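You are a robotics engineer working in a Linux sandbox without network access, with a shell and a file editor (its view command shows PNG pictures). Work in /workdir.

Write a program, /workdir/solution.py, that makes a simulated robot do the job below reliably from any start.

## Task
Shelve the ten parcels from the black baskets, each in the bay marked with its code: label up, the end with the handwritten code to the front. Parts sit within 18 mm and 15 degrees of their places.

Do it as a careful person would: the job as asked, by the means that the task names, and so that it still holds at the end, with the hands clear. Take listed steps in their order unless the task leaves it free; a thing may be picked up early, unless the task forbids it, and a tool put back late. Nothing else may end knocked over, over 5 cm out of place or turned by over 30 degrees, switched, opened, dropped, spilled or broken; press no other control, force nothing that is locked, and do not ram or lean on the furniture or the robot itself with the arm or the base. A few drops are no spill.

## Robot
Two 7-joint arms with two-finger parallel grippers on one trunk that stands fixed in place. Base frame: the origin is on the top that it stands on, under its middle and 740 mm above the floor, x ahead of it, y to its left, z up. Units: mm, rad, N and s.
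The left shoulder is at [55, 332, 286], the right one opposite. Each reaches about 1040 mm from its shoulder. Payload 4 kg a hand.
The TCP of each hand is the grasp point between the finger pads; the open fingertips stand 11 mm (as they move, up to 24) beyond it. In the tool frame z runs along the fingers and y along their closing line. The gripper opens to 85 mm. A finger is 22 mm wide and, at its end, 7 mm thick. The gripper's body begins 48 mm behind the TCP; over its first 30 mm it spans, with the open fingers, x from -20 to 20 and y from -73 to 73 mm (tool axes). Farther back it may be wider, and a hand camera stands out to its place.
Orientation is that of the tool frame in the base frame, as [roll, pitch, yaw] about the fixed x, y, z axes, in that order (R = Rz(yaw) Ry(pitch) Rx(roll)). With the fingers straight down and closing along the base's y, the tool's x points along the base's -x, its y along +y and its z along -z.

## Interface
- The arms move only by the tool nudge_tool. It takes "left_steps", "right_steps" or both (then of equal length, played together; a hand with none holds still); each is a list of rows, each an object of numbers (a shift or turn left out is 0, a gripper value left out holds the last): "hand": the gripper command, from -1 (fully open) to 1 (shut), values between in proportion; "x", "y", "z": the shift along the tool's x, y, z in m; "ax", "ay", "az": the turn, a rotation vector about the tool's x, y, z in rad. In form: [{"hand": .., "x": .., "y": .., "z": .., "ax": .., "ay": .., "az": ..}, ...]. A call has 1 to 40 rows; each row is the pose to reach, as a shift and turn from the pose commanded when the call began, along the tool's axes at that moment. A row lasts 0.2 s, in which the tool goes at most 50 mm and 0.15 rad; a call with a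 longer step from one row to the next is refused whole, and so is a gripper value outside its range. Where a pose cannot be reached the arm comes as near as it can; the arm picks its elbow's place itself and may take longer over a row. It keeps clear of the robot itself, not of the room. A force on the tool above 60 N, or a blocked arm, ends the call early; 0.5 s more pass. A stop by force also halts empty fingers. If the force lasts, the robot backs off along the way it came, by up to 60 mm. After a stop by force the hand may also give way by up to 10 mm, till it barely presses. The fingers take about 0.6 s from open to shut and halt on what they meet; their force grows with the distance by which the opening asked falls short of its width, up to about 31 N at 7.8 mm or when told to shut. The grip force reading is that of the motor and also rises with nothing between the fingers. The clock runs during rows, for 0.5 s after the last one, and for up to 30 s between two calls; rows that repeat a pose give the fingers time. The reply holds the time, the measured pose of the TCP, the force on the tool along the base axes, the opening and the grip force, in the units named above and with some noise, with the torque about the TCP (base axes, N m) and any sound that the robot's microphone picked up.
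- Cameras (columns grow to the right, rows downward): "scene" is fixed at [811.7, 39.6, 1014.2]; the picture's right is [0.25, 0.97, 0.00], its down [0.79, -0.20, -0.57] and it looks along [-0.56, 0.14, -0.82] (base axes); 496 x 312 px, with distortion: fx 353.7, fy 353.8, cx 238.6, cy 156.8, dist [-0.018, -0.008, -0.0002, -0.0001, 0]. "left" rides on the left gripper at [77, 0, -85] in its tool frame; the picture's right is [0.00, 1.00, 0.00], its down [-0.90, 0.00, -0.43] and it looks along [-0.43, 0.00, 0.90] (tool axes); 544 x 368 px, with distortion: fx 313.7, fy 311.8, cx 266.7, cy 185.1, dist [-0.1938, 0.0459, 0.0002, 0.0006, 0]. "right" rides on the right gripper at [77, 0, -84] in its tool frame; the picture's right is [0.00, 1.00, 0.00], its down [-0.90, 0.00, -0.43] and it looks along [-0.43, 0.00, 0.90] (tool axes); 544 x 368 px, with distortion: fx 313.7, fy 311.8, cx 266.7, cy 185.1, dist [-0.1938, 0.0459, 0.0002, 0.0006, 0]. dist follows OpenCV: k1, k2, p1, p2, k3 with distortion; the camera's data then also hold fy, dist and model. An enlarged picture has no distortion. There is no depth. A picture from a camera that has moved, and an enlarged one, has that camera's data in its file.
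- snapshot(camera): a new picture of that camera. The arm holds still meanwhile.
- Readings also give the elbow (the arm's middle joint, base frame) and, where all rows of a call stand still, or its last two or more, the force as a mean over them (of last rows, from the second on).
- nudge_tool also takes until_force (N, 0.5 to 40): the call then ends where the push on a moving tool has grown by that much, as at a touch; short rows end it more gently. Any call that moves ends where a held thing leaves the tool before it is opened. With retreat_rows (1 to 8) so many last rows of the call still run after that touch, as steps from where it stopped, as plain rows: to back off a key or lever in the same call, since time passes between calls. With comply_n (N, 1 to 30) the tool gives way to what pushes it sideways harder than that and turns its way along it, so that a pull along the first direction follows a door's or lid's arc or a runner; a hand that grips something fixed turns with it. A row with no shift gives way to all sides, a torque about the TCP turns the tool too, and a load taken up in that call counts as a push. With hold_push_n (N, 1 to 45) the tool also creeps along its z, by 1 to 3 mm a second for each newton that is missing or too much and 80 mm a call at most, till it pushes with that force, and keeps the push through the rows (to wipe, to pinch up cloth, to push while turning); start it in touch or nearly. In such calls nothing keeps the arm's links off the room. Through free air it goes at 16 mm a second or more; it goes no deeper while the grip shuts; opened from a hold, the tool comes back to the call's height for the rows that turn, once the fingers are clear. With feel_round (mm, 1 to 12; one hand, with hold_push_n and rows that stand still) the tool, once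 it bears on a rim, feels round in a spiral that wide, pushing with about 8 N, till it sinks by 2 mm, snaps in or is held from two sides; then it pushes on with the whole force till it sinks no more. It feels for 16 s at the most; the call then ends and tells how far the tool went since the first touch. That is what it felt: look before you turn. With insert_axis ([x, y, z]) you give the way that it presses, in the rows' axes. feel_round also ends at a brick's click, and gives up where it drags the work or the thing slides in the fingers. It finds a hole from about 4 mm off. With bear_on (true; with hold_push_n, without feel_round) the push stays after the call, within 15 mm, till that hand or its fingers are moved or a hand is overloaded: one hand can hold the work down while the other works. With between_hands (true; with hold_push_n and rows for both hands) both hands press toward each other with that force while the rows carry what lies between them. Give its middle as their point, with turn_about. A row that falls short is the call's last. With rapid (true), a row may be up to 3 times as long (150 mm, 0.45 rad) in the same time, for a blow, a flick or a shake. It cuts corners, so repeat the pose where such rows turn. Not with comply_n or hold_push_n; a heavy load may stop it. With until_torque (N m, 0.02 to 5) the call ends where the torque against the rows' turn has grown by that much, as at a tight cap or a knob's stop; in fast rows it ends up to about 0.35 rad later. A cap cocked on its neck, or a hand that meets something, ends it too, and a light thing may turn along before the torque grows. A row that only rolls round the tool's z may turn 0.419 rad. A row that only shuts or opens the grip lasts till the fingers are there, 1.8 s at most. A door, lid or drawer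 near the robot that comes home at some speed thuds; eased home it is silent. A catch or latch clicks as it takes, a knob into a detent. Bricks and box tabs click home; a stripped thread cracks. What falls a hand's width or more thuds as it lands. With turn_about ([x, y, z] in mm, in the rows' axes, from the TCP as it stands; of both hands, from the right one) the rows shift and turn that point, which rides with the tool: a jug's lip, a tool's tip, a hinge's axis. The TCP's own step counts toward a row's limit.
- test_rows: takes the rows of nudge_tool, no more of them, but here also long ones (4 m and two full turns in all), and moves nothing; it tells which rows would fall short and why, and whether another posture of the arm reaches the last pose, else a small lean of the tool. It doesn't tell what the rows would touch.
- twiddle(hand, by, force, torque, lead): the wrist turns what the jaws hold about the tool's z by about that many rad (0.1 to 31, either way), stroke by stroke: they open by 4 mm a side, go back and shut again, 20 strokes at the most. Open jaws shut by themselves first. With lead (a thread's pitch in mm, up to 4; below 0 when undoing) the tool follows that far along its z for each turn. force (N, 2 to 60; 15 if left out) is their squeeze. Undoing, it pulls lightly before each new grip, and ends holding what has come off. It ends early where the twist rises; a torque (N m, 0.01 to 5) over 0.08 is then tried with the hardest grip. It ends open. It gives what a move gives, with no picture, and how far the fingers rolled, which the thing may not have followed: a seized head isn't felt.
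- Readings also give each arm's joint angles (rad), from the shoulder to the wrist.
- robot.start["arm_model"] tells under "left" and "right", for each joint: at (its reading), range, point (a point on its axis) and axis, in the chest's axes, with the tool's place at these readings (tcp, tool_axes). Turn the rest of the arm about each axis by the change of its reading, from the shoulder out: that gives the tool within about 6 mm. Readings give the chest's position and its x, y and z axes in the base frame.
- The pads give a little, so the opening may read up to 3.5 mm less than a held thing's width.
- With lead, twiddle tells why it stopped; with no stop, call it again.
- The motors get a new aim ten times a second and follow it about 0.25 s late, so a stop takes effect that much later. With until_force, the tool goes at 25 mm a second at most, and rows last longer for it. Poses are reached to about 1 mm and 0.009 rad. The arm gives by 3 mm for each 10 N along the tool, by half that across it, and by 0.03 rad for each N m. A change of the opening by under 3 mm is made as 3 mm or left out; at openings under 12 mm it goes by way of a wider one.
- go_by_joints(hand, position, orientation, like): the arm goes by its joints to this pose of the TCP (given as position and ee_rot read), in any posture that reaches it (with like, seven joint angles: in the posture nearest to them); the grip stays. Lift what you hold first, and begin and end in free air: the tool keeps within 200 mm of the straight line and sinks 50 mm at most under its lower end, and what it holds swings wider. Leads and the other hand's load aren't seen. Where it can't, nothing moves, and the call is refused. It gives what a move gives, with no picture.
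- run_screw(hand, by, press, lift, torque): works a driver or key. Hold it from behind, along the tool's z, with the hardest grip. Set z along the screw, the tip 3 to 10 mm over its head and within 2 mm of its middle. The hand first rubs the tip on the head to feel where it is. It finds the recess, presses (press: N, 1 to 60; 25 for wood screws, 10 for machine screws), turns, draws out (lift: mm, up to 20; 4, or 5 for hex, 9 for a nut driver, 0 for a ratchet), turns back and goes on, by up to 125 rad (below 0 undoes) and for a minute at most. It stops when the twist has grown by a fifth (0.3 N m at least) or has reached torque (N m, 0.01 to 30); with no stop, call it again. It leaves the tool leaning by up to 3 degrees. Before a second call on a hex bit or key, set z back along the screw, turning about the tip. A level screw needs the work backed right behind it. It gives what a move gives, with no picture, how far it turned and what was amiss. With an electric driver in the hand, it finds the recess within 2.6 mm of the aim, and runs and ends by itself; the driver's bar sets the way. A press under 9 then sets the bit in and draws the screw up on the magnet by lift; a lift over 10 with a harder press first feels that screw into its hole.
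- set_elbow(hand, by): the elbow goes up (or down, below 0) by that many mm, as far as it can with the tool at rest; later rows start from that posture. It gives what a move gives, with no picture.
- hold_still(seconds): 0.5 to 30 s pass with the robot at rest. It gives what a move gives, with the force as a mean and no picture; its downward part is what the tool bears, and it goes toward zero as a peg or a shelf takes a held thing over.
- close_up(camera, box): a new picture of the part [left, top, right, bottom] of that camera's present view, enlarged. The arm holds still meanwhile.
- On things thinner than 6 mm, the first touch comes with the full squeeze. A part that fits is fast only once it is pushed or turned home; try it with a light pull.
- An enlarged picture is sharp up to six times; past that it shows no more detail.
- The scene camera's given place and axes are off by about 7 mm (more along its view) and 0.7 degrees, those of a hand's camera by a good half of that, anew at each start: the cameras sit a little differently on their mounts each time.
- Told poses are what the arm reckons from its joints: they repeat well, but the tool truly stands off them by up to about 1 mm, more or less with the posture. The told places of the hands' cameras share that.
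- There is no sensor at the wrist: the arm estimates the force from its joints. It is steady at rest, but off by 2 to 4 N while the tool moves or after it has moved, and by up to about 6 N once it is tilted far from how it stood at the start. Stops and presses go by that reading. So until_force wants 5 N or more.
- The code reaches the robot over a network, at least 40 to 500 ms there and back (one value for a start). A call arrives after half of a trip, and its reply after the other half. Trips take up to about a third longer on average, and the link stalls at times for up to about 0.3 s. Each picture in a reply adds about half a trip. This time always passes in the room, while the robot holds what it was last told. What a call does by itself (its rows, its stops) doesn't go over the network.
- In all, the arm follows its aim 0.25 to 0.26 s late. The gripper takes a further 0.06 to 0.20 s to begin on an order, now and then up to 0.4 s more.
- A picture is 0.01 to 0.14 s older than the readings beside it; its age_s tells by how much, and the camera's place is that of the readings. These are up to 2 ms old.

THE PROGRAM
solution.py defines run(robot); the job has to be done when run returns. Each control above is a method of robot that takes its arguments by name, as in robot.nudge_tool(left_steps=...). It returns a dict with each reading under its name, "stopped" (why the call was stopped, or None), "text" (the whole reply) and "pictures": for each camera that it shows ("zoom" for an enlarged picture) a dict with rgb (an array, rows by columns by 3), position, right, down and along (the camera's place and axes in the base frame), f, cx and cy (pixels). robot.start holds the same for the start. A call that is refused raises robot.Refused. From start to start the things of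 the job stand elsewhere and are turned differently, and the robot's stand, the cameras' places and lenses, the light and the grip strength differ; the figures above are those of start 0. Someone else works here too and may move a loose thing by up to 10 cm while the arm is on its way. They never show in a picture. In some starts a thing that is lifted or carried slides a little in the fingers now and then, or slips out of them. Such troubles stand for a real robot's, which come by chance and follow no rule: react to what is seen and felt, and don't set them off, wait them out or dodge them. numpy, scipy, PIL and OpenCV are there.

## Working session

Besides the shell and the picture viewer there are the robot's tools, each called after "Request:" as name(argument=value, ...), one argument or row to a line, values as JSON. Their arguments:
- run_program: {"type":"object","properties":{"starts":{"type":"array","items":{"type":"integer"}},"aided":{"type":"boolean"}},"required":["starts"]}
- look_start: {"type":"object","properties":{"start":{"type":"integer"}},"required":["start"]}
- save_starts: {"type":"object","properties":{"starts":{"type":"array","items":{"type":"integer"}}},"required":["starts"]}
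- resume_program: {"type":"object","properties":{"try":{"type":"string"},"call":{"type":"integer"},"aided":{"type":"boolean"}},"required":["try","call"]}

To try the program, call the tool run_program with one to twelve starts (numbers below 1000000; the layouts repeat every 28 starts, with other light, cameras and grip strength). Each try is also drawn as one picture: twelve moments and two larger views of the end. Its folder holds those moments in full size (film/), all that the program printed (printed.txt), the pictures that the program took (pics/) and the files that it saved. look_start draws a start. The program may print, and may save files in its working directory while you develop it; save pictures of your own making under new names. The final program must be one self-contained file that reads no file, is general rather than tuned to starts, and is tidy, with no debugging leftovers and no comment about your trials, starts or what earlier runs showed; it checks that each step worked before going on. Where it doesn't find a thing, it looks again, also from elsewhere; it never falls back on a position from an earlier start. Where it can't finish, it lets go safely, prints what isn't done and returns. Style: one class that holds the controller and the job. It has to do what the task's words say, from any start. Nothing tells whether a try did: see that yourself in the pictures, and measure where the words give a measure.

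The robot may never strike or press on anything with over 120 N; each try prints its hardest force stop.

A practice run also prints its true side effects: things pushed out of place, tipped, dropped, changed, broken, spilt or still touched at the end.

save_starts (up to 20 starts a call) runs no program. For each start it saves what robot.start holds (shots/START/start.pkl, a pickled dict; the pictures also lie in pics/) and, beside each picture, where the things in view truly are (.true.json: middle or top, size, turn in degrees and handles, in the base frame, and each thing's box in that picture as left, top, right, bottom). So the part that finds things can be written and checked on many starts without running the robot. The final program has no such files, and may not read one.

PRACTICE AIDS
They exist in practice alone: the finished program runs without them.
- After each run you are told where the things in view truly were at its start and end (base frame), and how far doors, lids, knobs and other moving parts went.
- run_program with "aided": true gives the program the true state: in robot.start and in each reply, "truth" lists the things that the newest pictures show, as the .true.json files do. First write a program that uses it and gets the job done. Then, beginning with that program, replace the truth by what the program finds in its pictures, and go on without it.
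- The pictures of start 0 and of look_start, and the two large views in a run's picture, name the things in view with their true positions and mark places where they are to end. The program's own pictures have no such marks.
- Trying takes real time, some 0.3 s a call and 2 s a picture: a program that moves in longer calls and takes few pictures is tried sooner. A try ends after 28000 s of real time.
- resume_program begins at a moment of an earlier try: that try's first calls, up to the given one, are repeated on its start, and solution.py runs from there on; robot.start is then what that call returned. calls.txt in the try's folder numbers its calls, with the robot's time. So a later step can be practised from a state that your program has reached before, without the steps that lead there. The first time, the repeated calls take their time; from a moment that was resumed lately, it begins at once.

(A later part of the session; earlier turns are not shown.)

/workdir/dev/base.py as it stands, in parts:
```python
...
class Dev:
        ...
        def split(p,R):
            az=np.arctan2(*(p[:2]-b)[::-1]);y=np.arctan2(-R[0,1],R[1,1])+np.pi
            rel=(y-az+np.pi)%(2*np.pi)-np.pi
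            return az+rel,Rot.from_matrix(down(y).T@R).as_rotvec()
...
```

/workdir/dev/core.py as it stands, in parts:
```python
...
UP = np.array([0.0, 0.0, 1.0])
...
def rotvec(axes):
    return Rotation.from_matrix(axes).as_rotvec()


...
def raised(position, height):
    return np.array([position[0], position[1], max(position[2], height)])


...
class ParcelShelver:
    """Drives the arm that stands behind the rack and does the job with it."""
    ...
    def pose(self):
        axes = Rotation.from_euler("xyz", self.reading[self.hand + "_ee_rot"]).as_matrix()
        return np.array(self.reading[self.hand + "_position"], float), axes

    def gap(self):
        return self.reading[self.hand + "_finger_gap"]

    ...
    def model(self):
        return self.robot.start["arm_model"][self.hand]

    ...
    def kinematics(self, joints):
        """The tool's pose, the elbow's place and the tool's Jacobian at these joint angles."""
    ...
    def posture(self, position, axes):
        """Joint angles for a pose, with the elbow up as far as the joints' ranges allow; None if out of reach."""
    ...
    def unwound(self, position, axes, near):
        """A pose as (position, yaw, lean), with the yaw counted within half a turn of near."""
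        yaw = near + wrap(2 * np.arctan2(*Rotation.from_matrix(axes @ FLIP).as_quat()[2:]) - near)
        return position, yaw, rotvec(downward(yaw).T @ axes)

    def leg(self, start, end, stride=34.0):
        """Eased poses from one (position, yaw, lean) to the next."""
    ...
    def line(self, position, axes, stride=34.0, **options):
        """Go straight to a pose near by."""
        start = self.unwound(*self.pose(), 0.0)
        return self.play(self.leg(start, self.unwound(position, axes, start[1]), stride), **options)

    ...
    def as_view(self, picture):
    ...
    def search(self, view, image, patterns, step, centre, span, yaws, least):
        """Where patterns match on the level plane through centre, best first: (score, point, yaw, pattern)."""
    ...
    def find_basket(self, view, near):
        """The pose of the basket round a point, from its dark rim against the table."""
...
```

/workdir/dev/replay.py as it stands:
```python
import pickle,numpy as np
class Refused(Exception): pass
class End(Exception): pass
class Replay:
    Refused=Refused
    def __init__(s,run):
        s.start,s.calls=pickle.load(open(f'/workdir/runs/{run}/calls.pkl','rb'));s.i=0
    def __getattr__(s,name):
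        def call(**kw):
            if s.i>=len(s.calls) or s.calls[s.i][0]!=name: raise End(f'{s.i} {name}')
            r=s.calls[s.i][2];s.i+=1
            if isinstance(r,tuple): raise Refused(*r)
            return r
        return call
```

View /workdir/runs/016_start16/film.png

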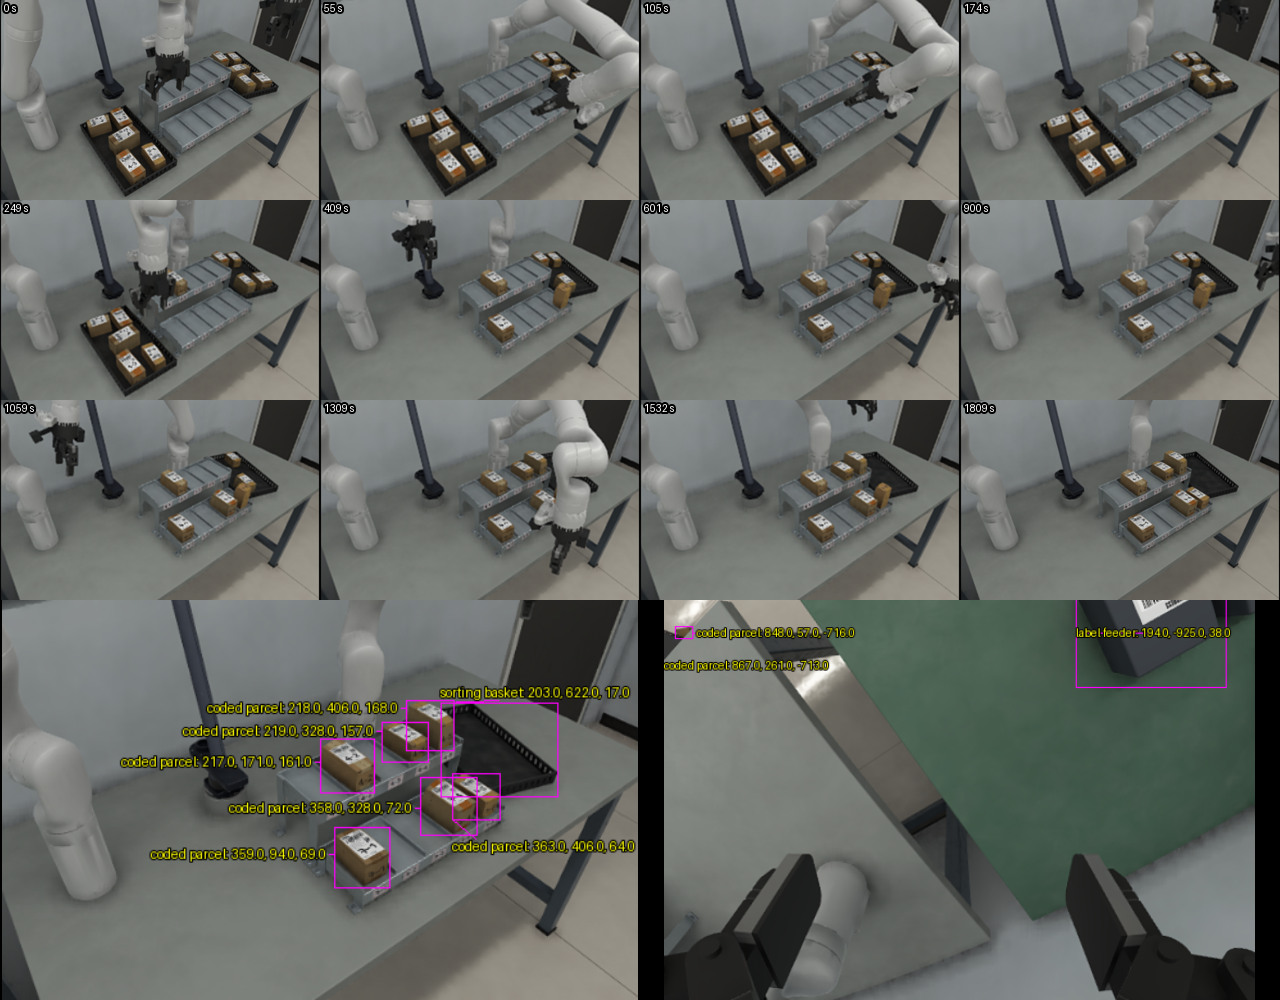

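```bash
cd /workdir && sed -n 178,222p runs/016_start16/trace.txt | cut -c1-260; ls runs/016_start16/pics | sed -n 1,400p | tr '\n' ' ' | cut -c1-2500
```

```text
  #132 t251 nudge n6 [384.7, -48.0, 108.4] q [0.8, 0.7, -0.0, 1.6, 0.0, 0.9, 2.4] ex 234.9 gap 57.6 0.0 F [0.7, -0.5, 0.2] 
swing -> True 
  #133 t253 nudge n1 [384.8, -47.7, 108.8] q [0.8, 0.7, -0.0, 1.6, 0.0, 0.9, 2.4] ex 234.9 gap 64.7 0.0 F [0.9, -0.8, -0.1] 
  #134 snapshot
refresh P7-5[385.1, -48.1, 52.6]R[0.0, 0.0, 174.2] -> True 
  #135 t255 nudge n2 [385.5, -48.3, 109.1] q [0.9, 0.7, -0.0, 1.6, 0.0, 0.9, 2.4] ex 233.0 gap 64.7 0.0 F [0.5, -0.5, -0.6] 
  #136 t258 nudge n14 [384.5, -47.4, 45.0] q [0.8, 0.8, -0.0, 1.7, 0.0, 0.7, 2.4] ex 257.8 gap 64.7 0.2 F [-0.2, 0.1, -0.1] 
  #137 t260 nudge n1 [384.7, -47.6, 45.5] q [0.8, 0.8, -0.0, 1.7, 0.0, 0.7, 2.4] ex 257.0 gap 45.6 15.6 F [-0.1, 0.0, 1.9] 
take P7-5[385.1, -48.1, 52.6]R[0.0, 0.0, 174.2] -> True 
  #138 snapshot
seat P7-5[385.1, -48.1, 52.6]R[0.0, 0.0, 174.2] -> ([-1.1, -0.1, -6.8] R[180.0, -0.1, 0.3]) 
  #139 t264 nudge n29 [382.2, -1.0, 125.4] q [0.8, 0.6, 0.1, 1.7, -0.0, 0.9, 2.2] ex 216.0 gap 40.0 0.0 F [0.2, -0.4, -0.7] STOP in row 8 (left hand): the held thing left the tool
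set_down P7-5[385.1, -48.1, 52.6]R[0.0, 0.0, 174.2]? -> False 
  #140 t265 nudge n1 [382.2, -0.9, 125.4] q [0.8, 0.6, 0.1, 1.7, -0.0, 0.9, 2.2] ex 216.1 gap 48.8 0.1 F [0.2, -0.5, -0.8] 
  #141 t267 nudge n3 [382.3, -0.6, 188.1] q [0.8, 0.5, 0.0, 1.6, -0.0, 1.0, 2.1] ex 195.0 gap 48.8 0.0 F [-0.5, 0.0, -0.6] 
  #142 t268 nudge n1 [382.1, -1.0, 187.9] q [0.8, 0.5, 0.0, 1.6, -0.0, 1.0, 2.1] ex 195.1 gap 84.8 0.0 F [-0.1, 0.0, -0.8] 
  #143 t272 nudge n15 [382.5, 43.0, 328.3] q [0.8, 0.2, 0.3, 1.6, -0.3, 1.2, 1.1] ex 119.0 gap 84.8 0.1 F [-0.9, 0.5, 0.3] 
  #144 snapshot
find_basket view -> {centre=[290.7, -54.1, 34.0] yaw=0.12} 
look_for P7-5[382.3, -21.1, 53.0]R[0.0, 0.0, 177.0] -> None cpu5
plan -> (P7-5[382.3, -21.1, 53.0]R[0.0, 0.0, 177.0] {at=[0.0, 0.0, -7.8] axes=R[180.0, 0.0, 0.0] width=45.10 gap=65.10 aside=0 cost=0.30 watched=True} ([357.5, 406.2, 89.0] R[0.0, 0.0, 0.1])) 
  #145 t283 nudge n18 [382.1, -21.5, 108.7] q [0.8, 0.6, -0.0, 1.7, 0.0, 0.8, 2.3] ex 232.0 gap 84.8 0.1 F [0.5, 0.0, 0.0] 
  #146 t285 nudge n1 [381.7, -21.3, 108.3] q [0.8, 0.6, -0.0, 1.7, 0.0, 0.8, 2.3] ex 232.0 gap 64.7 0.0 F [0.4, 0.0, -0.3] 
  #147 snapshot
refresh P7-5[381.9, -21.3, 52.6]R[0.0, 0.0, 177.5] -> True 
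  #148 t287 nudge n2 [381.5, -21.1, 109.4] q [0.8, 0.6, -0.0, 1.7, 0.0, 0.8, 2.3] ex 230.2 gap 64.7 0.1 F [0.7, 0.0, -1.8] 
  #149 t290 nudge n14 [382.3, -21.2, 44.0] q [0.8, 0.7, -0.0, 1.7, 0.0, 0.7, 2.4] ex 257.1 gap 64.7 0.0 F [1.0, 0.3, 0.3] 
  #150 t296 nudge n1 [382.5, -21.3, 44.5] q [0.8, 0.7, -0.0, 1.7, 0.0, 0.7, 2.3] ex 256.8 gap 48.8 22.8 F [-0.3, 1.8, 0.9] 
take P7-5[381.9, -21.3, 52.6]R[0.0, 0.0, 177.5] -> True 
  #151 snapshot
seat P7-5[381.9, -21.3, 52.6]R[0.0, 0.0, 177.5] -> ([0.7, -2.4, -7.7] R[180.0, -0.4, 1.8]) 
  #152 t304 nudge n29 [360.8, 352.5, 124.7] q [0.6, 0.3, 0.8, 2.3, -0.4, 0.7, 0.9] ex 189.0 gap 42.4 7.8 F [-0.9, -0.7, 0.7]  heard: crack, crack, thud, thud
  #153 t306 nudge n6 [358.1, 406.7, 117.2] q [0.4, 0.4, 0.9, 2.2, -0.5, 0.7, 0.8] ex 218.9 gap 42.4 7.6 F [0.5, -0.2, -0.7] 
  #154 snapshot
seat P7-5[381.9, -21.3, 52.6]R[0.0, 0.0, 177.5]? -> None 
  #155 t309 nudge n7 [357.5, 406.1, 87.9] q [0.4, 0.5, 0.8, 2.3, -0.6, 0.6, 0.9] ex 245.9 gap 42.4 7.4 F [0.0, 0.5, 1.6] 
  #156 t312 nudge n7 [358.0, 406.6, 76.2] q [0.3, 0.5, 0.8, 2.3, -0.7, 0.6, 1.0] ex 258.1 gap 42.4 7.2 F [0.6, -0.7, -0.8] 
set_down P7-5[381.9, -21.3, 52.6]R[0.0, 0.0, 177.5]? -> True 
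  #157 t313 nudge n1 [357.7, 406.5, 76.1] q [0.3, 0.5, 0.8, 2.3, -0.7, 0.6, 1.0] ex 258.1 gap 52.0 0.1 F [0.2, -1.0, -0.8] 
  #158 t315 nudge n3 [358.0, 405.7, 138.6] q [0.5, 0.4, 1.0, 2.2, -0.4, 0.8, 0.8] ex 197.9 gap 52.0 0.0 F [0.6, -0.9, -0.3] 
  #159 snapshot
refresh P7-5[357.5, 406.2, 89.0]R[0.0, 0.0, 0.1] -> False 
  #160 t317 nudge n1 [358.1, 405.9, 138.2] q [0.5, 0.4, 1.0, 2.2, -0.4, 0.8, 0.8] ex 199.0 gap 84.8 0.0 F [0.5, -0.7, -0.5] 
  #161 t319 nudge n5 [357.7, 405.3, 256.5] q [0.8, 0.1, 1.1, 2.0, -0.1, 1.1, 0.4] ex 93.0 gap 84.8 0.2 F [0.2, -0.5, -1.4] 
  #162 t323 go_by n0 [314.2, 406.9, 328.6] q [-0.4, -0.3, 0.0, 2.0, -0.1, 1.1, 0.4] ex -48.1 gap 84.8 0.0 F [0.0, 0.3, -0.2] 
000_left.json 000_left.png 000_right.json 000_right.png 000_scene.json 000_scene.png 006_left.json 006_left.png 009_left.json 009_left.png 010_zoom.json 010_zoom.png 011_zoom.json 011_zoom.png 013_left.json 013_left.png 014_zoom.json 014_zoom.png 016_zoom.json 016_zoom.png 018_left.json 018_left.png 021_left.json 021_left.png 022_zoom.json 022_zoom.png 023_zoom.json 023_zoom.png 025_left.json 025_left.png 026_zoom.json 026_zoom.png 028_zoom.json 028_zoom.png 030_left.json 030_left.png 033_left.json 033_left.png 034_zoom.json 034_zoom.png 035_zoom.json 035_zoom.png 037_left.json 037_left.png 038_zoom.json 038_zoom.png 040_zoom.json 040_zoom.png 044_right.json 044_right.png 047_right.json 047_right.png 050_right.json 050_right.png 054_left.json 054_left.png 057_left.json 057_left.png 058_zoom.json 058_zoom.png 059_zoom.json 059_zoom.png 061_left.json 061_left.png 062_zoom.json 062_zoom.png 064_zoom.json 064_zoom.png 066_left.json 066_left.png 069_left.json 069_left.png 070_zoom.json 070_zoom.png 071_zoom.json 071_zoom.png 073_left.json 073_left.png 074_zoom.json 074_zoom.png 075_zoom.json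 075_zoom.png 078_left.json 078_left.png 081_left.json 081_left.png 082_zoom.json 082_zoom.png 083_zoom.json 083_zoom.png 085_left.json 085_left.png 086_zoom.json 086_zoom.png 087_zoom.json 087_zoom.png 090_left.json 090_left.png 092_left.json 092_left.png 095_left.json 095_left.png 096_zoom.json 096_zoom.png 098_left.json 098_left.png 099_zoom.json 099_zoom.png 101_left.json 101_left.png 102_zoom.json 102_zoom.png 105_left.json 105_left.png 106_zoom.json 106_zoom.png 108_left.json 108_left.png 109_zoom.json 109_zoom.png 113_left.json 113_left.png 116_left.json 116_left.png 118_left.json 118_left.png 122_left.json 122_left.png 123_zoom.json 123_zoom.png 125_left.json 125_left.png 126_zoom.json 126_zoom.png 128_left.json 128_left.png 129_zoom.json 129_zoom.png 132_left.json 132_left.png 133_zoom.json 133_zoom.png 135_left.json 135_left.png 136_zoom.json 136_zoom.png 142_left.json 142_left.png 147_left.json 147_left.png 149_left.json 149_left.png 156_left.json 156_left.png 162_left.json 162_left.png 166_left.json 166_left.png 173_left.json 173_left.png 177_left.json 177_left.png 181_left.json 181_left.png 185_left.json 185_left.png 190_left.json 190_left.png 195_left.json 195_left.png 197_left.json 197_left.png 199_left.json 199_left.png 202_left.json 202_left.png 206_left.json 206_left.png 211_left.json 211_left.png 215_left.json 215_left.png 217_left.json 217_left.png 224_le
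```

```bash
cd /workdir && head -30 runs/016_start24/trace.txt | cut -c1-220; ls runs/016_start24/pics | grep png | head -20 | tr '\n' ' '
```

```text
middle_of_work -> 246.00 
  #1 t6 go_by n0 [219.8, -660.5, 380.1] q [-1.1, 0.1, 0.1, 1.5, -0.0, 1.5, 0.6] ex 80.0 gap 85.2 0.0 F [0.1, -0.1, 0.3] 
swing -> True 
  #2 t13 nudge n28 [468.0, 272.5, 338.0] q [0.1, 0.5, 0.1, 1.2, -0.2, 1.8, -0.4] ex 256.1 gap 85.2 0.0 F [-1.3, -0.3, -0.3] 
  #3 t14 nudge n4 [475.8, 245.8, 330.7] q [0.2, 0.6, 0.0, 1.1, -0.1, 1.9, -0.2] ex 287.0 gap 85.2 0.1 F [-3.8, 1.1, -0.9] 
  #4 snapshot
find_tag_rows view -> (0.45 [425.3, 246.7, 0.0] 0.00) cpu4
  #5 t21 nudge n6 [491.4, 347.0, 234.9] q [-0.0, 0.9, 0.0, 0.9, 0.0, 2.0, 0.0] ex 386.9 gap 85.2 0.2 F [-0.2, 0.1, -0.7] 
  #6 snapshot
  #7 close_up
  #8 close_up
  #9 t25 nudge n7 [444.1, 162.2, 234.3] q [0.3, 0.8, -0.0, 1.1, -0.2, 1.9, -0.3] ex 360.0 gap 85.2 0.2 F [-0.7, 1.9, 0.9] 
  #10 snapshot
  #11 close_up
  #12 close_up
  #13 t29 nudge n8 [475.5, 366.5, 331.8] q [-0.1, 0.6, 0.0, 1.1, 0.0, 1.9, 0.1] ex 283.9 gap 85.2 0.0 F [-0.3, -2.6, -2.2] 
  #14 snapshot
find_tag_rows view -> (0.44 [425.2, 246.4, 0.0] 0.00) cpu4
  #15 t35 nudge n4 [491.7, 346.0, 234.1] q [-0.0, 0.9, 0.0, 0.9, 0.0, 2.0, 0.1] ex 387.0 gap 85.2 0.1 F [0.4, -1.1, 0.4] 
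  #16 snapshot
  #17 close_up
  #18 close_up
  #19 t39 nudge n7 [444.1, 161.9, 234.8] q [0.3, 0.8, -0.0, 1.1, -0.2, 1.9, -0.3] ex 359.0 gap 85.2 0.0 F [-0.3, 0.6, 0.3] 
  #20 snapshot
  #21 close_up
  #22 close_up
  #23 t43 nudge n5 [476.7, 126.9, 332.0] q [0.4, 0.7, 0.0, 0.9, -0.1, 1.9, -0.4] ex 306.0 gap 85.2 0.0 F [-3.3, 0.0, -1.5] 
  #24 snapshot
find_tag_rows view -> (0.28 [426.6, 245.2, 0.0] 0.00) cpu4
  #25 t50 nudge n9 [492.2, 345.3, 233.9] q [-0.0, 0.9, 0.0, 0.9, -0.0, 2.0, 0.0] ex 388.9 gap 85.2 0.0 F [-1.0, -3.1, 0.5] 
000_left.png 000_right.png 000_scene.png 006_left.png 009_left.png 010_zoom.png 011_zoom.png 013_left.png 014_zoom.png 016_zoom.png 018_left.png 021_left.png 022_zoom.png 023_zoom.png 025_left.png 026_zoom.png 028_zoom.png 030_left.png 033_left.png 034_zoom.png 
```

```bash
cd /workdir && cat tmp/mont.py; cd runs/016_start16/pics; python3 /workdir/tmp/mont.py /workdir/tmp/a.png 3 0.8 195_left.png 197_left.png 199_left.png 202_left.png 206_left.png 211_left.png; cd ../../016_start24/pics;  python3 /workdir/tmp/mont.py /workdir/tmp/b.png 3 0.8 009_left.png 010_zoom.png 011_zoom.png 013_left.png 014_zoom.png 016_zoom.png
```

```text
import sys,cv2,numpy as np
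def mont(files,out,cols=2,scale=1.0):
    ims=[cv2.imread(f) if isinstance(f,str) else f for f in files]
    ims=[cv2.resize(i,None,fx=scale,fy=scale,interpolation=cv2.INTER_CUBIC if scale>1 else cv2.INTER_AREA) for i in ims]
    H=max(i.shape[0] for i in ims);W=max(i.shape[1] for i in ims)
    rows=(len(ims)+cols-1)//cols
    M=np.zeros((rows*H,cols*W,3),np.uint8)
    for k,i in enumerate(ims):
        if i.ndim==2: i=cv2.cvtColor(i,cv2.COLOR_GRAY2BGR)
        r,c=divmod(k,cols);M[r*H:r*H+i.shape[0],c*W:c*W+i.shape[1]]=i
    cv2.imwrite(out,M)
if __name__=='__main__':
    mont(sys.argv[4:],sys.argv[1],int(sys.argv[2]),float(sys.argv[3]))
```

View /workdir/tmp/a.png

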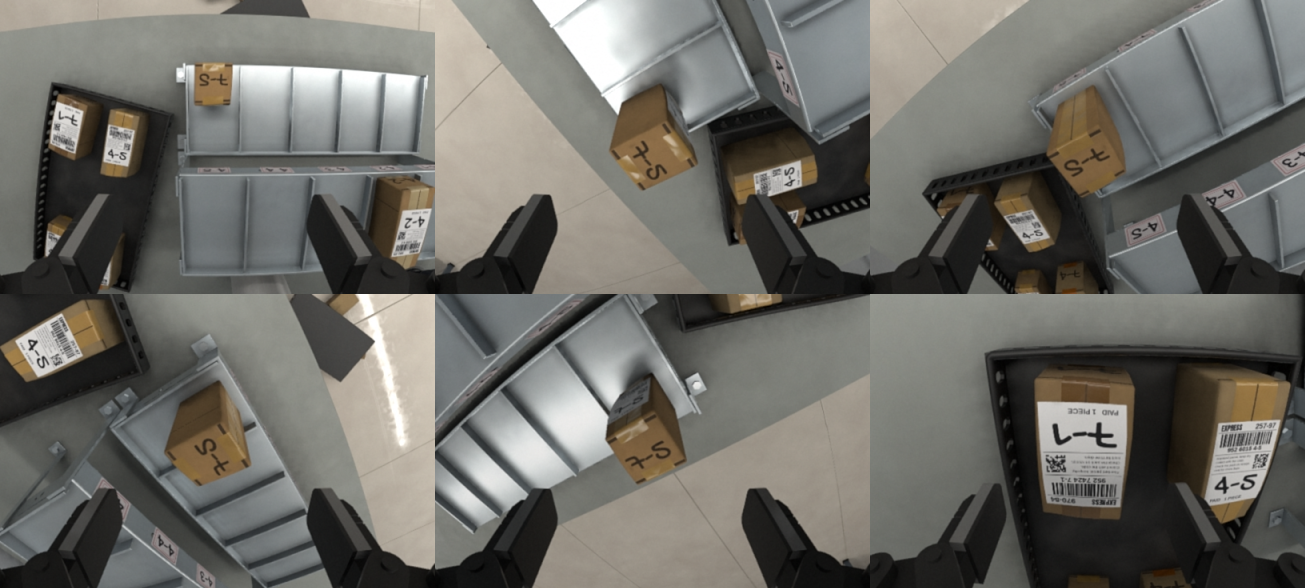

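View /workdir/tmp/b.png

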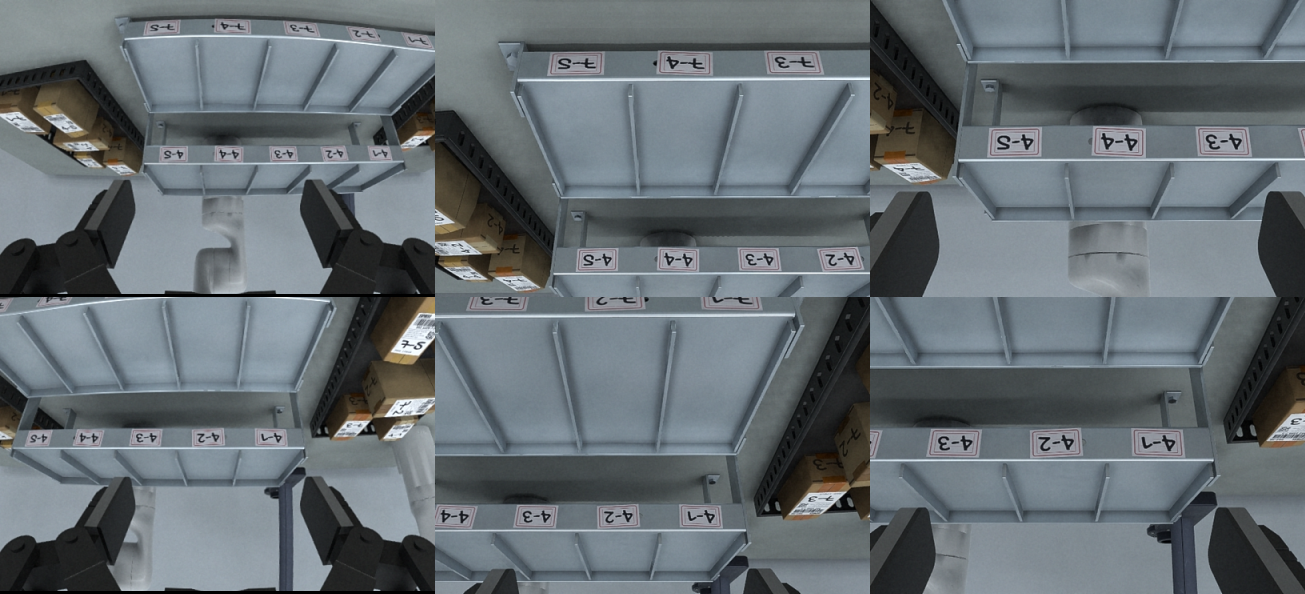

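```bash
cd /workdir/runs/016_start16/pics; python3 /workdir/tmp/mont.py /workdir/tmp/a.png 3 0.8 162_left.png 166_left.png 173_left.png 177_left.png 181_left.png 185_left.png; grep -n "find_basket" ../trace.txt | head
```

```text
89:find_basket view -> {centre=[285.7, -82.4, 34.0] yaw=0.60} 
92:find_basket view -> {centre=[267.7, -96.0, 34.0] yaw=-0.01} 
112:find_basket view -> {centre=[217.1, 662.3, 34.0] yaw=-0.27} 
115:find_basket view -> {centre=[157.6, 635.2, 34.0] yaw=-0.28} 
118:find_basket view -> {centre=[171.0, 633.1, 34.0] yaw=-0.28} 
136:find_basket view -> {centre=[266.5, -93.0, 34.0] yaw=-0.01} 
137:find_basket view -> {centre=[203.2, 621.4, 34.0] yaw=-0.29} 
196:find_basket view -> {centre=[290.7, -54.1, 34.0] yaw=0.12} 
280:find_basket view -> None 
284:find_basket view -> None 
```

View /workdir/tmp/a.png

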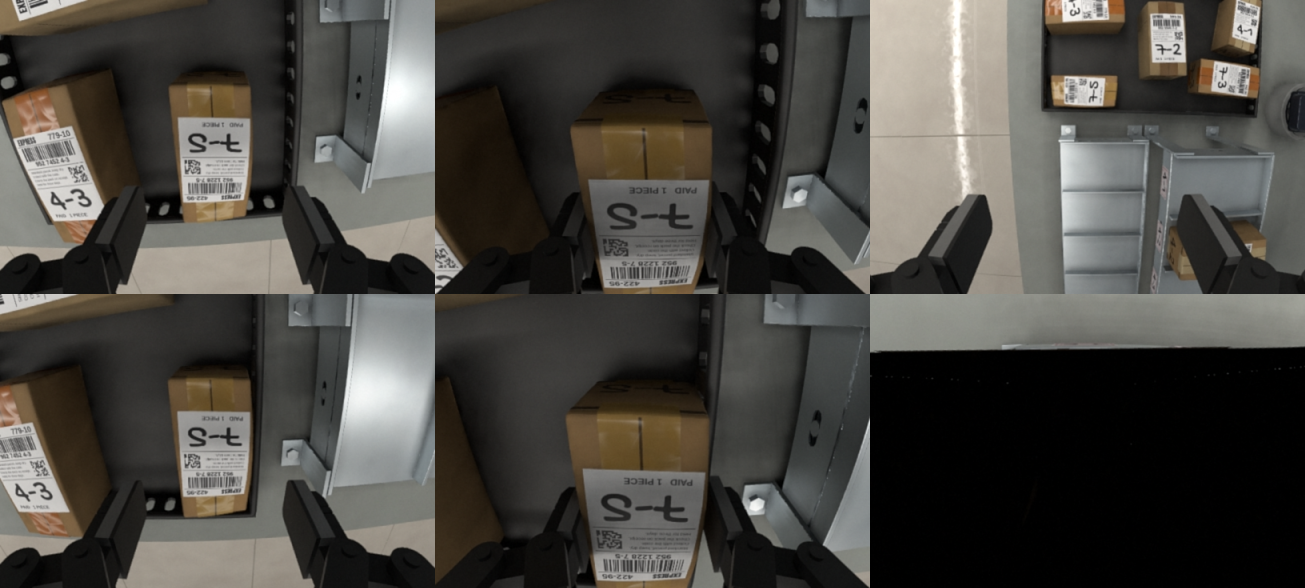

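```bash
cd /workdir && cat > tmp/gaps.py <<'E'
import re,glob,sys,numpy as np
W={'4-3':50,'7-5':46,'7-2':54,'4-1':48,'7-3':52,'4-5':45,'7-1':55,'4-2':49,'7-4':53,'4-4':47}
out=[]
for f in sorted(glob.glob('/workdir/runs/01[5-9]_*/trace.txt')+glob.glob('/workdir/runs/02*/trace.txt')):
    L=open(f).read().split('\n');w=None
    for i,l in enumerate(L):
        m=re.match(r'plan.*width=(\S+)',l)
        if m:w=float(m[1])
        m=re.match(r'take P(\S-\S).*True',l)
        if m and i+2<len(L) and L[i+2].startswith('seat'):
            g=re.search(r'gap (\S+) (\S+)',L[i-1]);s=re.search(r'-> \(\[(.*?)\] R\[(.*?)\]',L[i+2])
            if s: out.append((f.split('/')[3],m[1],float(g[1])-w,w-W[m[1]],float(g[2]),eval(s[1])[1],eval(s[2])[2]))
a=np.array([o[2:] for o in out]);print(len(a));print('gap-est est-true force seat_y seat_yaw');print(np.percentile(a,[0,1,5,50,95,99,100],axis=0).round(1))
for o in out:
    if o[2]>1.5 or abs(o[5])>1: print(o)
E
python3 tmp/gaps.py; grep -n "ex -1[0-9][0-9]" runs/016_start20/trace.txt | cut -c1-200; sed -n 172,186p runs/016_start20/trace.txt | cut -c1-200
```

```text
130
gap-est est-true force seat_y seat_yaw
[[-2.3 -1.   6.5 -2.4 -1. ]
 [-1.6 -1.   8.4 -1.2 -0.9]
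 [-0.6 -0.9 11.  -0.8 -0.7]
 [ 0.1 -0.5 16.  -0.1 -0.1]
 [ 0.8 -0.1 23.   0.6  0.7]
 [ 1.1  0.1 25.2  0.8  1.3]
 [ 3.7  0.1 25.4  0.8  1.8]]
('016_start16', '7-5', 3.6999999999999957, -0.8999999999999986, 22.8, -2.4, 1.8)
('016_start20', '7-4', -0.5300000000000011, -0.36999999999999744, 16.9, -1.2, -0.5)
('016_start23', '4-3', 0.740000000000002, -0.5399999999999991, 21.9, -1.2, -0.1)
178:  #119 t236 nudge n9 [79.1, -558.1, 292.8] q [-3.0, 0.5, -2.1, 2.0, 0.4, 1.4, 0.8] ex -137.1 gap 51.7 16.5 F [-0.7, 0.1, -2.2] 
  #115 t228 nudge n2 [81.2, -558.1, 100.8] q [-1.6, 0.2, -0.2, 2.5, 0.1, 0.4, 1.4] ex 47.0 gap 65.5 0.0 F [-1.0, -0.4, -0.1] 
  #116 t232 nudge n14 [80.1, -559.7, 39.2] q [-1.9, 0.6, -0.6, 2.5, 1.2, 0.3, 0.3] ex -24.2 gap 65.5 0.0 F [0.3, -1.1, 0.9] 
  #117 t233 nudge n1 [80.3, -559.1, 39.6] q [-1.9, 0.6, -0.6, 2.5, 1.2, 0.3, 0.3] ex -22.0 gap 51.7 16.6 F [-0.4, -1.6, 0.2] 
take P7-3[80.7, -558.6, 48.2]R[0.0, 0.0, -0.6] -> True 
  #118 snapshot
seat P7-3[80.7, -558.6, 48.2]R[0.0, 0.0, -0.6] -> ([-0.3, 0.6, -8.1] R[180.0, -0.1, 0.3]) 
  #119 t236 nudge n9 [79.1, -558.1, 292.8] q [-3.0, 0.5, -2.1, 2.0, 0.4, 1.4, 0.8] ex -137.1 gap 51.7 16.5 F [-0.7, 0.1, -2.2] 
  REFUSED go_by_joints it found no way there; nothing moved
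  #120 t244 go_by n0 [354.9, -600.2, 293.3] q [-0.8, 0.2, -0.0, 1.6, -0.0, 1.3, 0.0] ex 129.0 gap 51.7 16.5 F [-1.7, 0.1, -2.2] 
  #121 t247 go_by n0 [456.2, -276.7, 292.6] q [0.1, 0.2, -0.0, 1.6, 0.0, 1.3, -0.0] ex 159.0 gap 51.7 16.7 F [0.2, -2.5, -2.0] 
  #122 t248 go_by n0 [354.6, -250.0, 293.0] q [0.2, 0.0, -0.1, 1.9, -0.0, 1.2, -0.3] ex 70.0 gap 51.7 16.0 F [1.2, -1.0, -2.2] 
  #123 t251 nudge n7 [355.7, -249.8, 112.1] q [0.3, 0.3, -0.0, 2.2, 0.0, 0.6, -0.3] ex 191.0 gap 51.7 16.8 F [0.4, -0.6, -0.5] 
swing -> True 
  #124 snapshot
seat P7-3[80.7, -558.6, 48.2]R[0.0, 0.0, -0.6]? -> ([-0.3, 0.3, -8.3] R[180.0, -0.1, 0.5]) 
```

```bash
cd /workdir && cat > tmp/elb.py <<'E'
import sys,pickle,numpy as np
sys.path.insert(0,'/workdir/dev')
from core import *
from replay import Replay
r=Replay('016_start20');job=ParcelShelver(r);job.hand='right'
print(np.round(job.model()['range'],2).tolist());print(np.round(job.model()['point'],0).tolist());print(job.model()['at'])
ok=[c for c in r.calls if not isinstance(c[2],tuple)]
def sim(poses):
    joints=job.joints()
    for position,axes in poses:
        for share in (1/3,1/2,1):
            arm=job.kinematics(joints)
            miss=np.r_[position-arm.position,300*rotvec(axes@arm.axes.T)]
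            joints=joints+share*np.linalg.pinv(arm.jacobian)@miss
        print(position.round(),joints.round(2),job.kinematics(joints).elbow.round())
for n,z in ((115,39),(117,293)):
    job.reading=ok[n-1][2];print('from',job.joints(),job.reading['right_elbow'])
    p,a=job.pose();s=job.unwound(p,a,0);sim(job.leg(s,(np.r_[p[:2],z],*s[1:])))
    print('true',ok[n if n==115 else n+1][2]['right_joint angles'])
    print('posture',job.posture(np.r_[p[:2],z],a))
E
python3 tmp/elb.py; for f in runs/01[56]_*/trace.txt; do grep -H "ex -[7-9][0-9]\.\|ex -1[0-9][0-9]" $f | cut -c6-150; done | awk 'NR%3==0' | head -30
```

```text
[[-3.05, 3.05], [-2.2, 2.2], [-3.05, 3.05], [0.03, 2.53], [-3.05, 3.05], [-2.04, 2.04], [-3.05, 3.05]]
[[60.0, -330.0, -128.0], [55.0, -330.0, 0.0], [49.0, -349.0, 210.0], [56.0, -367.0, 419.0], [62.0, -572.0, 382.0], [62.0, -676.0, 362.0], [62.0, -676.0, 195.0]]
[-1.52105, 0.08622, 0.05236, 1.66661, -0.00471, 1.39103, -1.56521]
from [-1.644  0.241 -0.188  2.47   0.105  0.438  1.353] [47.0, -428.0, 695.0]
[  81. -558.   85.] [-1.62  0.3  -0.16  2.49  0.14  0.36  1.32] [  49. -451.  689.]
[  81. -558.   54.] [-1.56  0.41 -0.1   2.53  0.19  0.2   1.27] [  57. -498.  672.]
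[  81. -558.   39.] [-1.53  0.47 -0.06  2.55  0.21  0.12  1.26] [  63. -522.  660.]
true [-1.932, 0.564, -0.602, 2.524, 1.154, 0.34, 0.265]
posture [-1.92048356  0.55733617 -0.58493933  2.53073     1.1600595   0.32396323
  0.25397642]
from [-1.923  0.557 -0.592  2.529  1.161  0.333  0.258] [-22.0, -533.9, 645.0]
[  80. -559.   55.] [-2.02  0.52 -0.72  2.51  1.01  0.4   0.39] [ -36. -512.  653.]
[  80. -559.   87.] [-2.2   0.45 -0.93  2.47  0.78  0.53  0.61] [ -52. -470.  667.]
[  80. -559.  119.] [-2.38  0.38 -1.12  2.42  0.6   0.64  0.78] [ -55. -428.  679.]
[  80. -559.  150.] [-2.58  0.31 -1.3   2.36  0.45  0.75  0.94] [ -49. -387.  688.]
[  80. -559.  182.] [-2.81  0.25 -1.51  2.3   0.34  0.86  1.07] [ -36. -351.  695.]
[  80. -559.  214.] [-3.07  0.25 -1.78  2.23  0.3   0.99  1.11] [ -39. -324.  695.]
[  80. -559.  245.] [-3.18  0.3  -1.95  2.15  0.32  1.12  1.07] [ -58. -311.  689.]
[  80. -559.  277.] [-3.23  0.34 -2.06  2.07  0.32  1.25  1.04] [ -73. -303.  684.]
[  80. -559.  293.] [-3.25  0.35 -2.1   2.03  0.32  1.31  1.03] [ -78. -300.  683.]
true [-3.026, 0.499, -2.07, 2.032, 0.445, 1.388, 0.805]
posture [-1.48124917e+00 -1.63584333e-01  2.29137494e-15  2.05331386e+00
  5.27043765e-03  1.25190984e+00  1.47280007e+00]
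015_start4/trace.txt:  #56 t106 nudge n24 [216.0, 171.8, 214.4] q [-1.1, -0.7, -1.1, 2.2, -0.6, 1.3, 0.3] ex -77.1 gap 48.8 23.1 F [-0.6, 1.0, -0
015_start4/trace.txt:  #64 t117 nudge n2 [217.0, 172.4, 262.4] q [-1.0, -0.7, -1.0, 2.1, -0.6, 1.5, 0.3] ex -87.9 gap 57.6 0.2 F [-0.6, 1.1, 0.1]
016_start15/trace.txt:  #69 t126 nudge n2 [213.9, -427.2, 262.0] q [0.8, -0.5, 0.8, 2.2, 0.4, 1.3, -0.2] ex -87.2 gap 57.7 0.1 F [1.1, 0.7, 0.5] 
016_start16/trace.txt:  #408 t1123 nudge n25 [286.1, 391.4, 329.4] q [0.4, -0.4, 0.4, 2.1, 0.2, 1.2, -0.0] ex -100.9 gap 85.2 0.0 F [0.5, -0.3, 1
016_start19/trace.txt:  #75 t136 nudge n3 [214.8, -377.1, 240.3] q [0.7, -0.4, 0.6, 2.3, 0.3, 1.2, -0.2] ex -70.9 gap 57.5 0.1 F [1.9, -1.1, -0.8
016_start19/trace.txt:  #226 t408 nudge n2 [215.1, -299.7, 277.6] q [-0.5, -0.4, -0.4, 2.2, -0.2, 1.3, 0.2] ex -85.8 gap 58.9 0.1 F [1.3, -0.6, 1
016_start23/trace.txt:  #66 t117 nudge n2 [214.4, -428.7, 260.5] q [0.7, -0.5, 0.8, 2.2, 0.4, 1.3, -0.1] ex -88.0 gap 57.8 0.1 F [0.4, -0.3, -0.4
```

```bash
cd /workdir && sed -n 115,121p runs/016_start20/calls.txt | cut -c1-150; sed -n 148,154p runs/016_start16/calls.txt | cut -c1-150
cp dev/core.py dev/core_v2.py
cat dev/core.py > solution.py; cat >> solution.py <<'E'

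def run(robot):
    job=ParcelShelver(robot)
    job.hand='right' if robot.start['right_finger_force']>5 else 'left'
    h=job.hand
    def show(t): r=job.reading;print(t,r[h+'_position'],np.round(job.joints(),2).tolist(),r[h+'_elbow'],r[h+'_ft_force'],r[h+'_wrist_torque'],job.gap(),r['stopped'])
    show('start');p,a=job.pose()
    if h=='right':
        job.line(p+70*UP,a);show('up70')
        job.reading=robot.set_elbow(hand=h,by=100);show('elbow')
        job.line(raised(p,293),a);show('up')
    else:
        for z in (4,8,12,20,30):
            job.line(p+z*UP,a,3.0);show(z)
E
```

```text
115 228.0 s nudge_tool
116 231.8 s nudge_tool
117 233.2 s nudge_tool
118 233.4 s snapshot
119 236.5 s nudge_tool
120 243.7 s go_by_joints
121 246.8 s go_by_joints
148 286.6 s nudge_tool
149 290.3 s nudge_tool
150 296.1 s nudge_tool
151 296.5 s snapshot
152 304.2 s nudge_tool
153 306.2 s nudge_tool
154 306.7 s snapshot
```

Request:
resume_program(
  try="016_start20",
  call=118,
)

```text
start 20: the program ran to its end; ended at 239 s after 3 calls; force stops 0; side effects: coded is still touched; picture: runs/017_start20/film.png
truly, at the start (base frame, mm): coded parcel middle [314.0, -637.0, 35.0], turned 95.0 degrees; coded parcel middle [311.0, -544.0, 28.0], turned -90.0 degrees; coded parcel middle [197.0, -601.0, 39.0], turned -174.0 degrees; coded parcel middle [87.0, -652.0, 32.0], turned -83.0 degrees; coded parcel middle [81.0, -559.0, 27.0], turned 91.0 degrees; coded parcel middle [385.0, 59.0, 37.0], turned -91.0 degrees; coded parcel middle [391.0, 151.0, 33.0], turned 83.0 degrees; coded parcel middle [271.0, 109.0, 30.0], turned 0.0 degrees; coded parcel middle [155.0, 71.0, 36.0], turned 90.0 degrees; coded parcel middle [158.0, 164.0, 26.0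], turned -97.0 degrees; sorting basket middle [197.0, -599.0, 17.0], turned 93.0 degrees; sorting basket middle [271.0, 111.0, 17.0], turned 87.0 degrees
truly, at the end (base frame, mm): coded parcel middle [314.0, -637.0, 35.0], turned 95.0 degrees; coded parcel middle [359.0, -94.0, 64.0], turned 91.0 degrees; coded parcel middle [197.0, -601.0, 39.0], turned -174.0 degrees; coded parcel middle [87.0, -652.0, 32.0], turned -83.0 degrees; coded parcel middle [80.0, -559.0, 280.0], turned 91.0 degrees; coded parcel middle [385.0, 59.0, 37.0], turned -91.0 degrees; coded parcel middle [359.0, -406.0, 69.0], turned 90.0 degrees; coded parcel middle [217.0, -328.0, 161.0], turned 90.0 degrees; coded parcel middle [155.0, 71.0, 36.0], turned 90.0 degrees; coded parcel middle [158.0, 164.0, 26.0], turned -97.0 degrees; sorting basket middle [197.0, -599.0, 17.0], turned 93.0 degrees
start [80.1, -559.1, 39.3] [-1.93, 0.56, -0.6, 2.53, 1.16, 0.34, 0.26] [-23.1, -533.8, 644.1] [-0.3, -1.5, 1.2] [0.35, 0.02, -0.11] 51.7 None
up70 [80.0, -558.2, 109.6] [-2.34, 0.4, -1.08, 2.44, 0.66, 0.61, 0.72] [-58.0, -440.1, 674.9] [-0.8, -0.9, -3.0] [0.01, -0.1, -0.03] 51.7 None
elbow [80.3, -558.5, 109.3] [-2.13, 0.3, -0.78, 2.44, 0.43, 0.53, 0.99] [-9.0, -427.1, 690.0] [-0.7, -0.2, -1.0] [0.01, -0.05, -0.08] 51.7 None
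up [79.7, -558.7, 293.2] [-2.48, -0.23, -0.77, 2.03, -0.16, 1.28, 1.77] [134.9, -262.9, 694.0] [0.7, -0.4, -3.9] [0.1, -0.01, -0.16] 51.7 None
```

Request:
resume_program(
  try="016_start16",
  call=151,
)

```text
start 16: the program ran to its end; ended at 305 s after 5 calls; force stops 0; side effects: sort basket is still touched; coded is still touched; picture: runs/018_start16/film.png
truly, at the start (base frame, mm): coded parcel middle [381.0, -141.0, 35.0], turned 91.0 degrees; coded parcel middle [385.0, -48.0, 28.0], turned -94.0 degrees; coded parcel middle [267.0, -96.0, 39.0], turned -178.0 degrees; coded parcel middle [137.0, -134.0, 32.0], turned 169.0 degrees; coded parcel middle [154.0, -46.0, 27.0], turned 87.0 degrees; coded parcel middle [301.0, 544.0, 37.0], turned -104.0 degrees; coded parcel middle [329.0, 633.0, 33.0], turned 70.0 degrees; coded parcel middle [202.0, 620.0, 30.0], turned -13.0 degrees; coded parcel middle [81.0, 609.0, 36.0], turned 77.0 degrees; coded parcel middle [105.0, 699.0, 26.0], turned -110.0 degrees; sorting basket middle [267.0, -94.0, 17.0], turned 89.0 degrees; sorting basket middle [203.0, 622.0, 17.0], turned 74.0 degrees
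truly, at the end (base frame, mm): coded parcel middle [378.0, -147.0, 43.0], turned 90.0 degrees; coded parcel middle [381.0, -24.0, 58.0], turned -92.0 degrees; coded parcel middle [265.0, -101.0, 53.0], turned -179.0 degrees; coded parcel middle [134.0, -136.0, 40.0], turned 168.0 degrees; coded parcel middle [153.0, -47.0, 48.0], turned 86.0 degrees; coded parcel middle [301.0, 544.0, 37.0], turned -104.0 degrees; coded parcel middle [329.0, 633.0, 33.0], turned 70.0 degrees; coded parcel middle [217.0, 171.0, 161.0], turned 91.0 degrees; coded parcel middle [81.0, 609.0, 36.0], turned 77.0 degrees; coded parcel middle [105.0, 699.0, 26.0], turned -110.0 degrees; sorting basket middle [266.0, -95.0, 32.0], turned 88.0 degrees; label feeder middle [194.0, -925.0, 38.0], turned 90.0 degrees
start [382.6, -21.2, 44.6] [0.81, 0.73, -0.02, 1.74, 0.02, 0.68, 2.35] [256.8, 130.0, 598.9] [0.9, 0.2, -2.0] [-0.03, -0.04, -0.07] 48.8 None
4 [382.3, -21.7, 46.8] [0.82, 0.73, -0.01, 1.73, 0.02, 0.69, 2.34] [255.0, 129.0, 599.9] [0.4, 0.9, -5.1] [-0.19, -0.08, 0.13] 48.8 None
8 [382.4, -20.4, 52.6] [0.82, 0.72, -0.02, 1.73, 0.02, 0.7, 2.34] [253.0, 133.0, 603.0] [0.5, -0.4, -5.1] [-0.12, 0.1, 0.07] 48.8 None
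12 [382.9, -21.5, 56.3] [0.8, 0.71, -0.02, 1.73, 0.02, 0.7, 2.35] [253.2, 136.9, 606.1] [-0.2, -1.2, -6.0] [0.11, -0.03, 0.13] 49.1 None
20 [382.8, -21.7, 64.9] [0.81, 0.69, -0.02, 1.73, 0.02, 0.72, 2.34] [249.2, 140.0, 610.2] [0.3, 0.2, -5.5] [-0.08, -0.08, 0.33] 49.1 None
30 [382.4, -21.6, 74.6] [0.81, 0.68, -0.03, 1.71, 0.02, 0.76, 2.34] [246.0, 143.1, 614.0] [-0.1, -1.0, -6.3] [0.08, -0.22, 0.34] 49.1 None
```

```bash
cd /workdir && cat dev/core.py dev/dbg.py > solution.py; ls shots/3; python3 -c "
import json;d=json.load(open('shots/3/pics/000_scene.true.json'));print(str(d)[:900])"; nproc; cat > tmp/bk.py <<'E'
import sys,pickle,glob,json,re,numpy as np
sys.path.insert(0,'/workdir/dev')
from core import *
from replay import Replay
from multiprocessing import Pool
def truth(n):
    out={}
    for f in glob.glob(f'/workdir/shots/{n%28}/pics/*.true.json'):
        d=json.load(open(f));d=d if isinstance(d,list) else d.get('things',d)
        for t in d:
            if 'basket' in str(t.get('name','')): out[tuple(t['middle'])]=t
    return list(out.values())
def one(run):
    r=Replay(run);job=ParcelShelver(r);res=[];T=truth(int(run.split('start')[1]))
    fits=[];al=job.align
    def a(*x,**k): f=al(*x,**k);fits.append(f);return f
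    job.align=a
    for i,(name,kw,rep) in enumerate(r.calls[:200]):
        if name=='snapshot':
            v=job.as_view(rep['pictures'][kw['camera']])
            if 420<v.place[2]<440 and T:
                t=min(T,key=lambda t:np.linalg.norm(np.array(t['middle'][:2])-v.place[:2]))
                d=np.linalg.norm(np.array(t['middle'][:2])-v.place[:2])
                if d>260: continue
                b=job.find_basket(v,v.place)
                if b: res.append((run,i,round(d),round(fits[-1].score,2),round(fits[-1].seen,2),round(np.linalg.norm(b.centre[:2]-t['middle'][:2]),1)))
    return res
if __name__=='__main__':
    runs=[d.split('/')[-1] for d in sorted(glob.glob('/workdir/runs/01[456]_*'))]
    R=sum(Pool(4).map(one,runs),[])
    for x in sorted(R,key=lambda x:x[3]): print(x[1:],end=' ')
E
OMP_NUM_THREADS=1 timeout 560 python3 tmp/bk.py 2>&1 | sed 's/np.float64//g' | tail -5
```

```text
pics
start.pkl
{'time_s': 0.0, 'things': [{'name': 'coded parcel', 'centre': [364.0, -651.0, 35.0], 'size': [50.0, 110.0, 62.0], 'yaw': -69.0, 'tilt': 0, 'foot_top_z': [4.0, 66.0], 'box': [62, 134, 94, 174]}, {'name': 'coded parcel', 'centre': [369.0, -568.0, 28.0], 'size': [46.0, 95.0, 48.0], 'yaw': -87.0, 'tilt': 0, 'foot_top_z': [4.0, 52.0], 'box': [83, 148, 116, 183]}, {'name': 'coded parcel', 'centre': [257.0, -630.0, 39.0], 'size': [54.0, 105.0, 70.0], 'yaw': -171.0, 'tilt': 0, 'foot_top_z': [4.0, 74.0], 'box': [83, 115, 125, 147]}, {'name': 'coded parcel', 'centre': [150.0, -686.0, 32.0], 'size': [48.0, 88.0, 56.0], 'yaw': -80.0, 'tilt': 0, 'foot_top_z': [4.0, 60.0], 'box': [96, 89, 123, 120]}, {'name': 'coded parcel', 'centre': [139.0, -594.0, 27.0], 'size': [52.0, 108.0, 45.0], 'yaw': 94.0, 'tilt': 0, 'foot_top_z': [4.0, 49.0], 'box': [119, 96, 150, 129]}, {'name':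 'coded parcel', 'centre': [3
2
    return self._map_async(func, iterable, mapstar, chunksize).get()
           ~~~~~~~~~~~~~~~~~~~~~~~~~~~~~~~~~~~~~~~~~~~~~~~~~~~~~~~^^
    raise self._value
KeyError: 'middle'
```

```bash
cd /workdir && sed -i "s/'middle'\]/'centre']/g; s/Pool(4)/Pool(2)/" tmp/bk.py && OMP_NUM_THREADS=1 timeout 560 python3 tmp/bk.py 2>&1 | sed 's/np.float64//g; s/[()]//g; s/, /,/g' | tail -5
```

```text
143,142,-0.0,0.97,42.3 71,60,0.06,1.0,23.0 174,143,0.14,0.89,38.7 168,139,0.16,0.89,36.5 77,125,0.16,0.95,17.7 91,109,0.16,0.99,43.7 79,122,0.24,0.95,36.7 76,148,0.3,0.74,28.1 90,143,0.33,0.89,19.4 114,117,0.34,0.95,48.4 73,19,0.36,1.0,37.6 122,152,0.37,0.98,59.0 85,125,0.38,0.99,18.2 93,51,0.38,1.0,47.4 95,49,0.38,1.0,35.0 32,49,0.43,1.0,35.8 133,120,0.44,1.0,41.5 160,131,0.45,1.0,39.2 94,120,0.46,1.0,38.1 100,138,0.47,0.91,13.1 188,121,0.52,1.0,42.4 2,95,0.56,0.86,6.2 30,73,0.6,1.0,7.3 30,42,0.63,0.97,5.4 2,45,0.65,0.98,6.6 55,22,0.65,1.0,4.0 12,64,0.65,1.0,4.3 32,15,0.65,1.0,6.7 30,50,0.66,1.0,3.9 2,50,0.66,0.98,2.9 31,53,0.67,0.99,4.4 2,42,0.67,0.99,3.2 30,41,0.67,1.0,1.8 2,37,0.67,0.98,4.2 12,7,0.67,1.0,7.9 30,11,0.67,1.0,5.0 12,70,0.67,1.0,3.3 36,33,0.67,1.0,1.6 32,24,0.68,1.0,5.9 2,46,0.68,0.97,1.6 30,26,0.68,1.0,1.5 33,35,0.68,1.0,3.6 12,32,0.68,1.0,2.2 31,58,0.68,1.0,4.0 33,5,0.68,1.0,4.6 22,48,0.68,1.0,7.0 14,9,0.68,1.0,3.0 30,25,0.68,1.0,5.1 59,32,0.68,1.0,5.2 12,76,0.68,1.0,2.3 14,9,0.68,1.0,3.4 30,48,0.69,1.0,5.6 34,58,0.69,1.0,2.6 36,22,0.69,1.0,3.5 14,6,0.69,1.0,5.4 55,8,0.69,1.0,4.1 40,47,0.69,1.0,6.6 12,38,0.69,1.0,3.4 12,32,0.69,1.0,6.6 37,29,0.69,1.0,1.1 61,7,0.69,1.0,0.7 12,37,0.69,1.0,5.1 2,25,0.7,1.0,3.0 2,36,0.7,1.0,4.8 32,47,0.7,1.0,3.6 42,13,0.7,1.0,6.3 30,39,0.72,1.0,4.2 12,36,0.72,1.0,5.3 13,19,0.73,1.0,3.9 193,11,0.75,1.0,3.6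 
```

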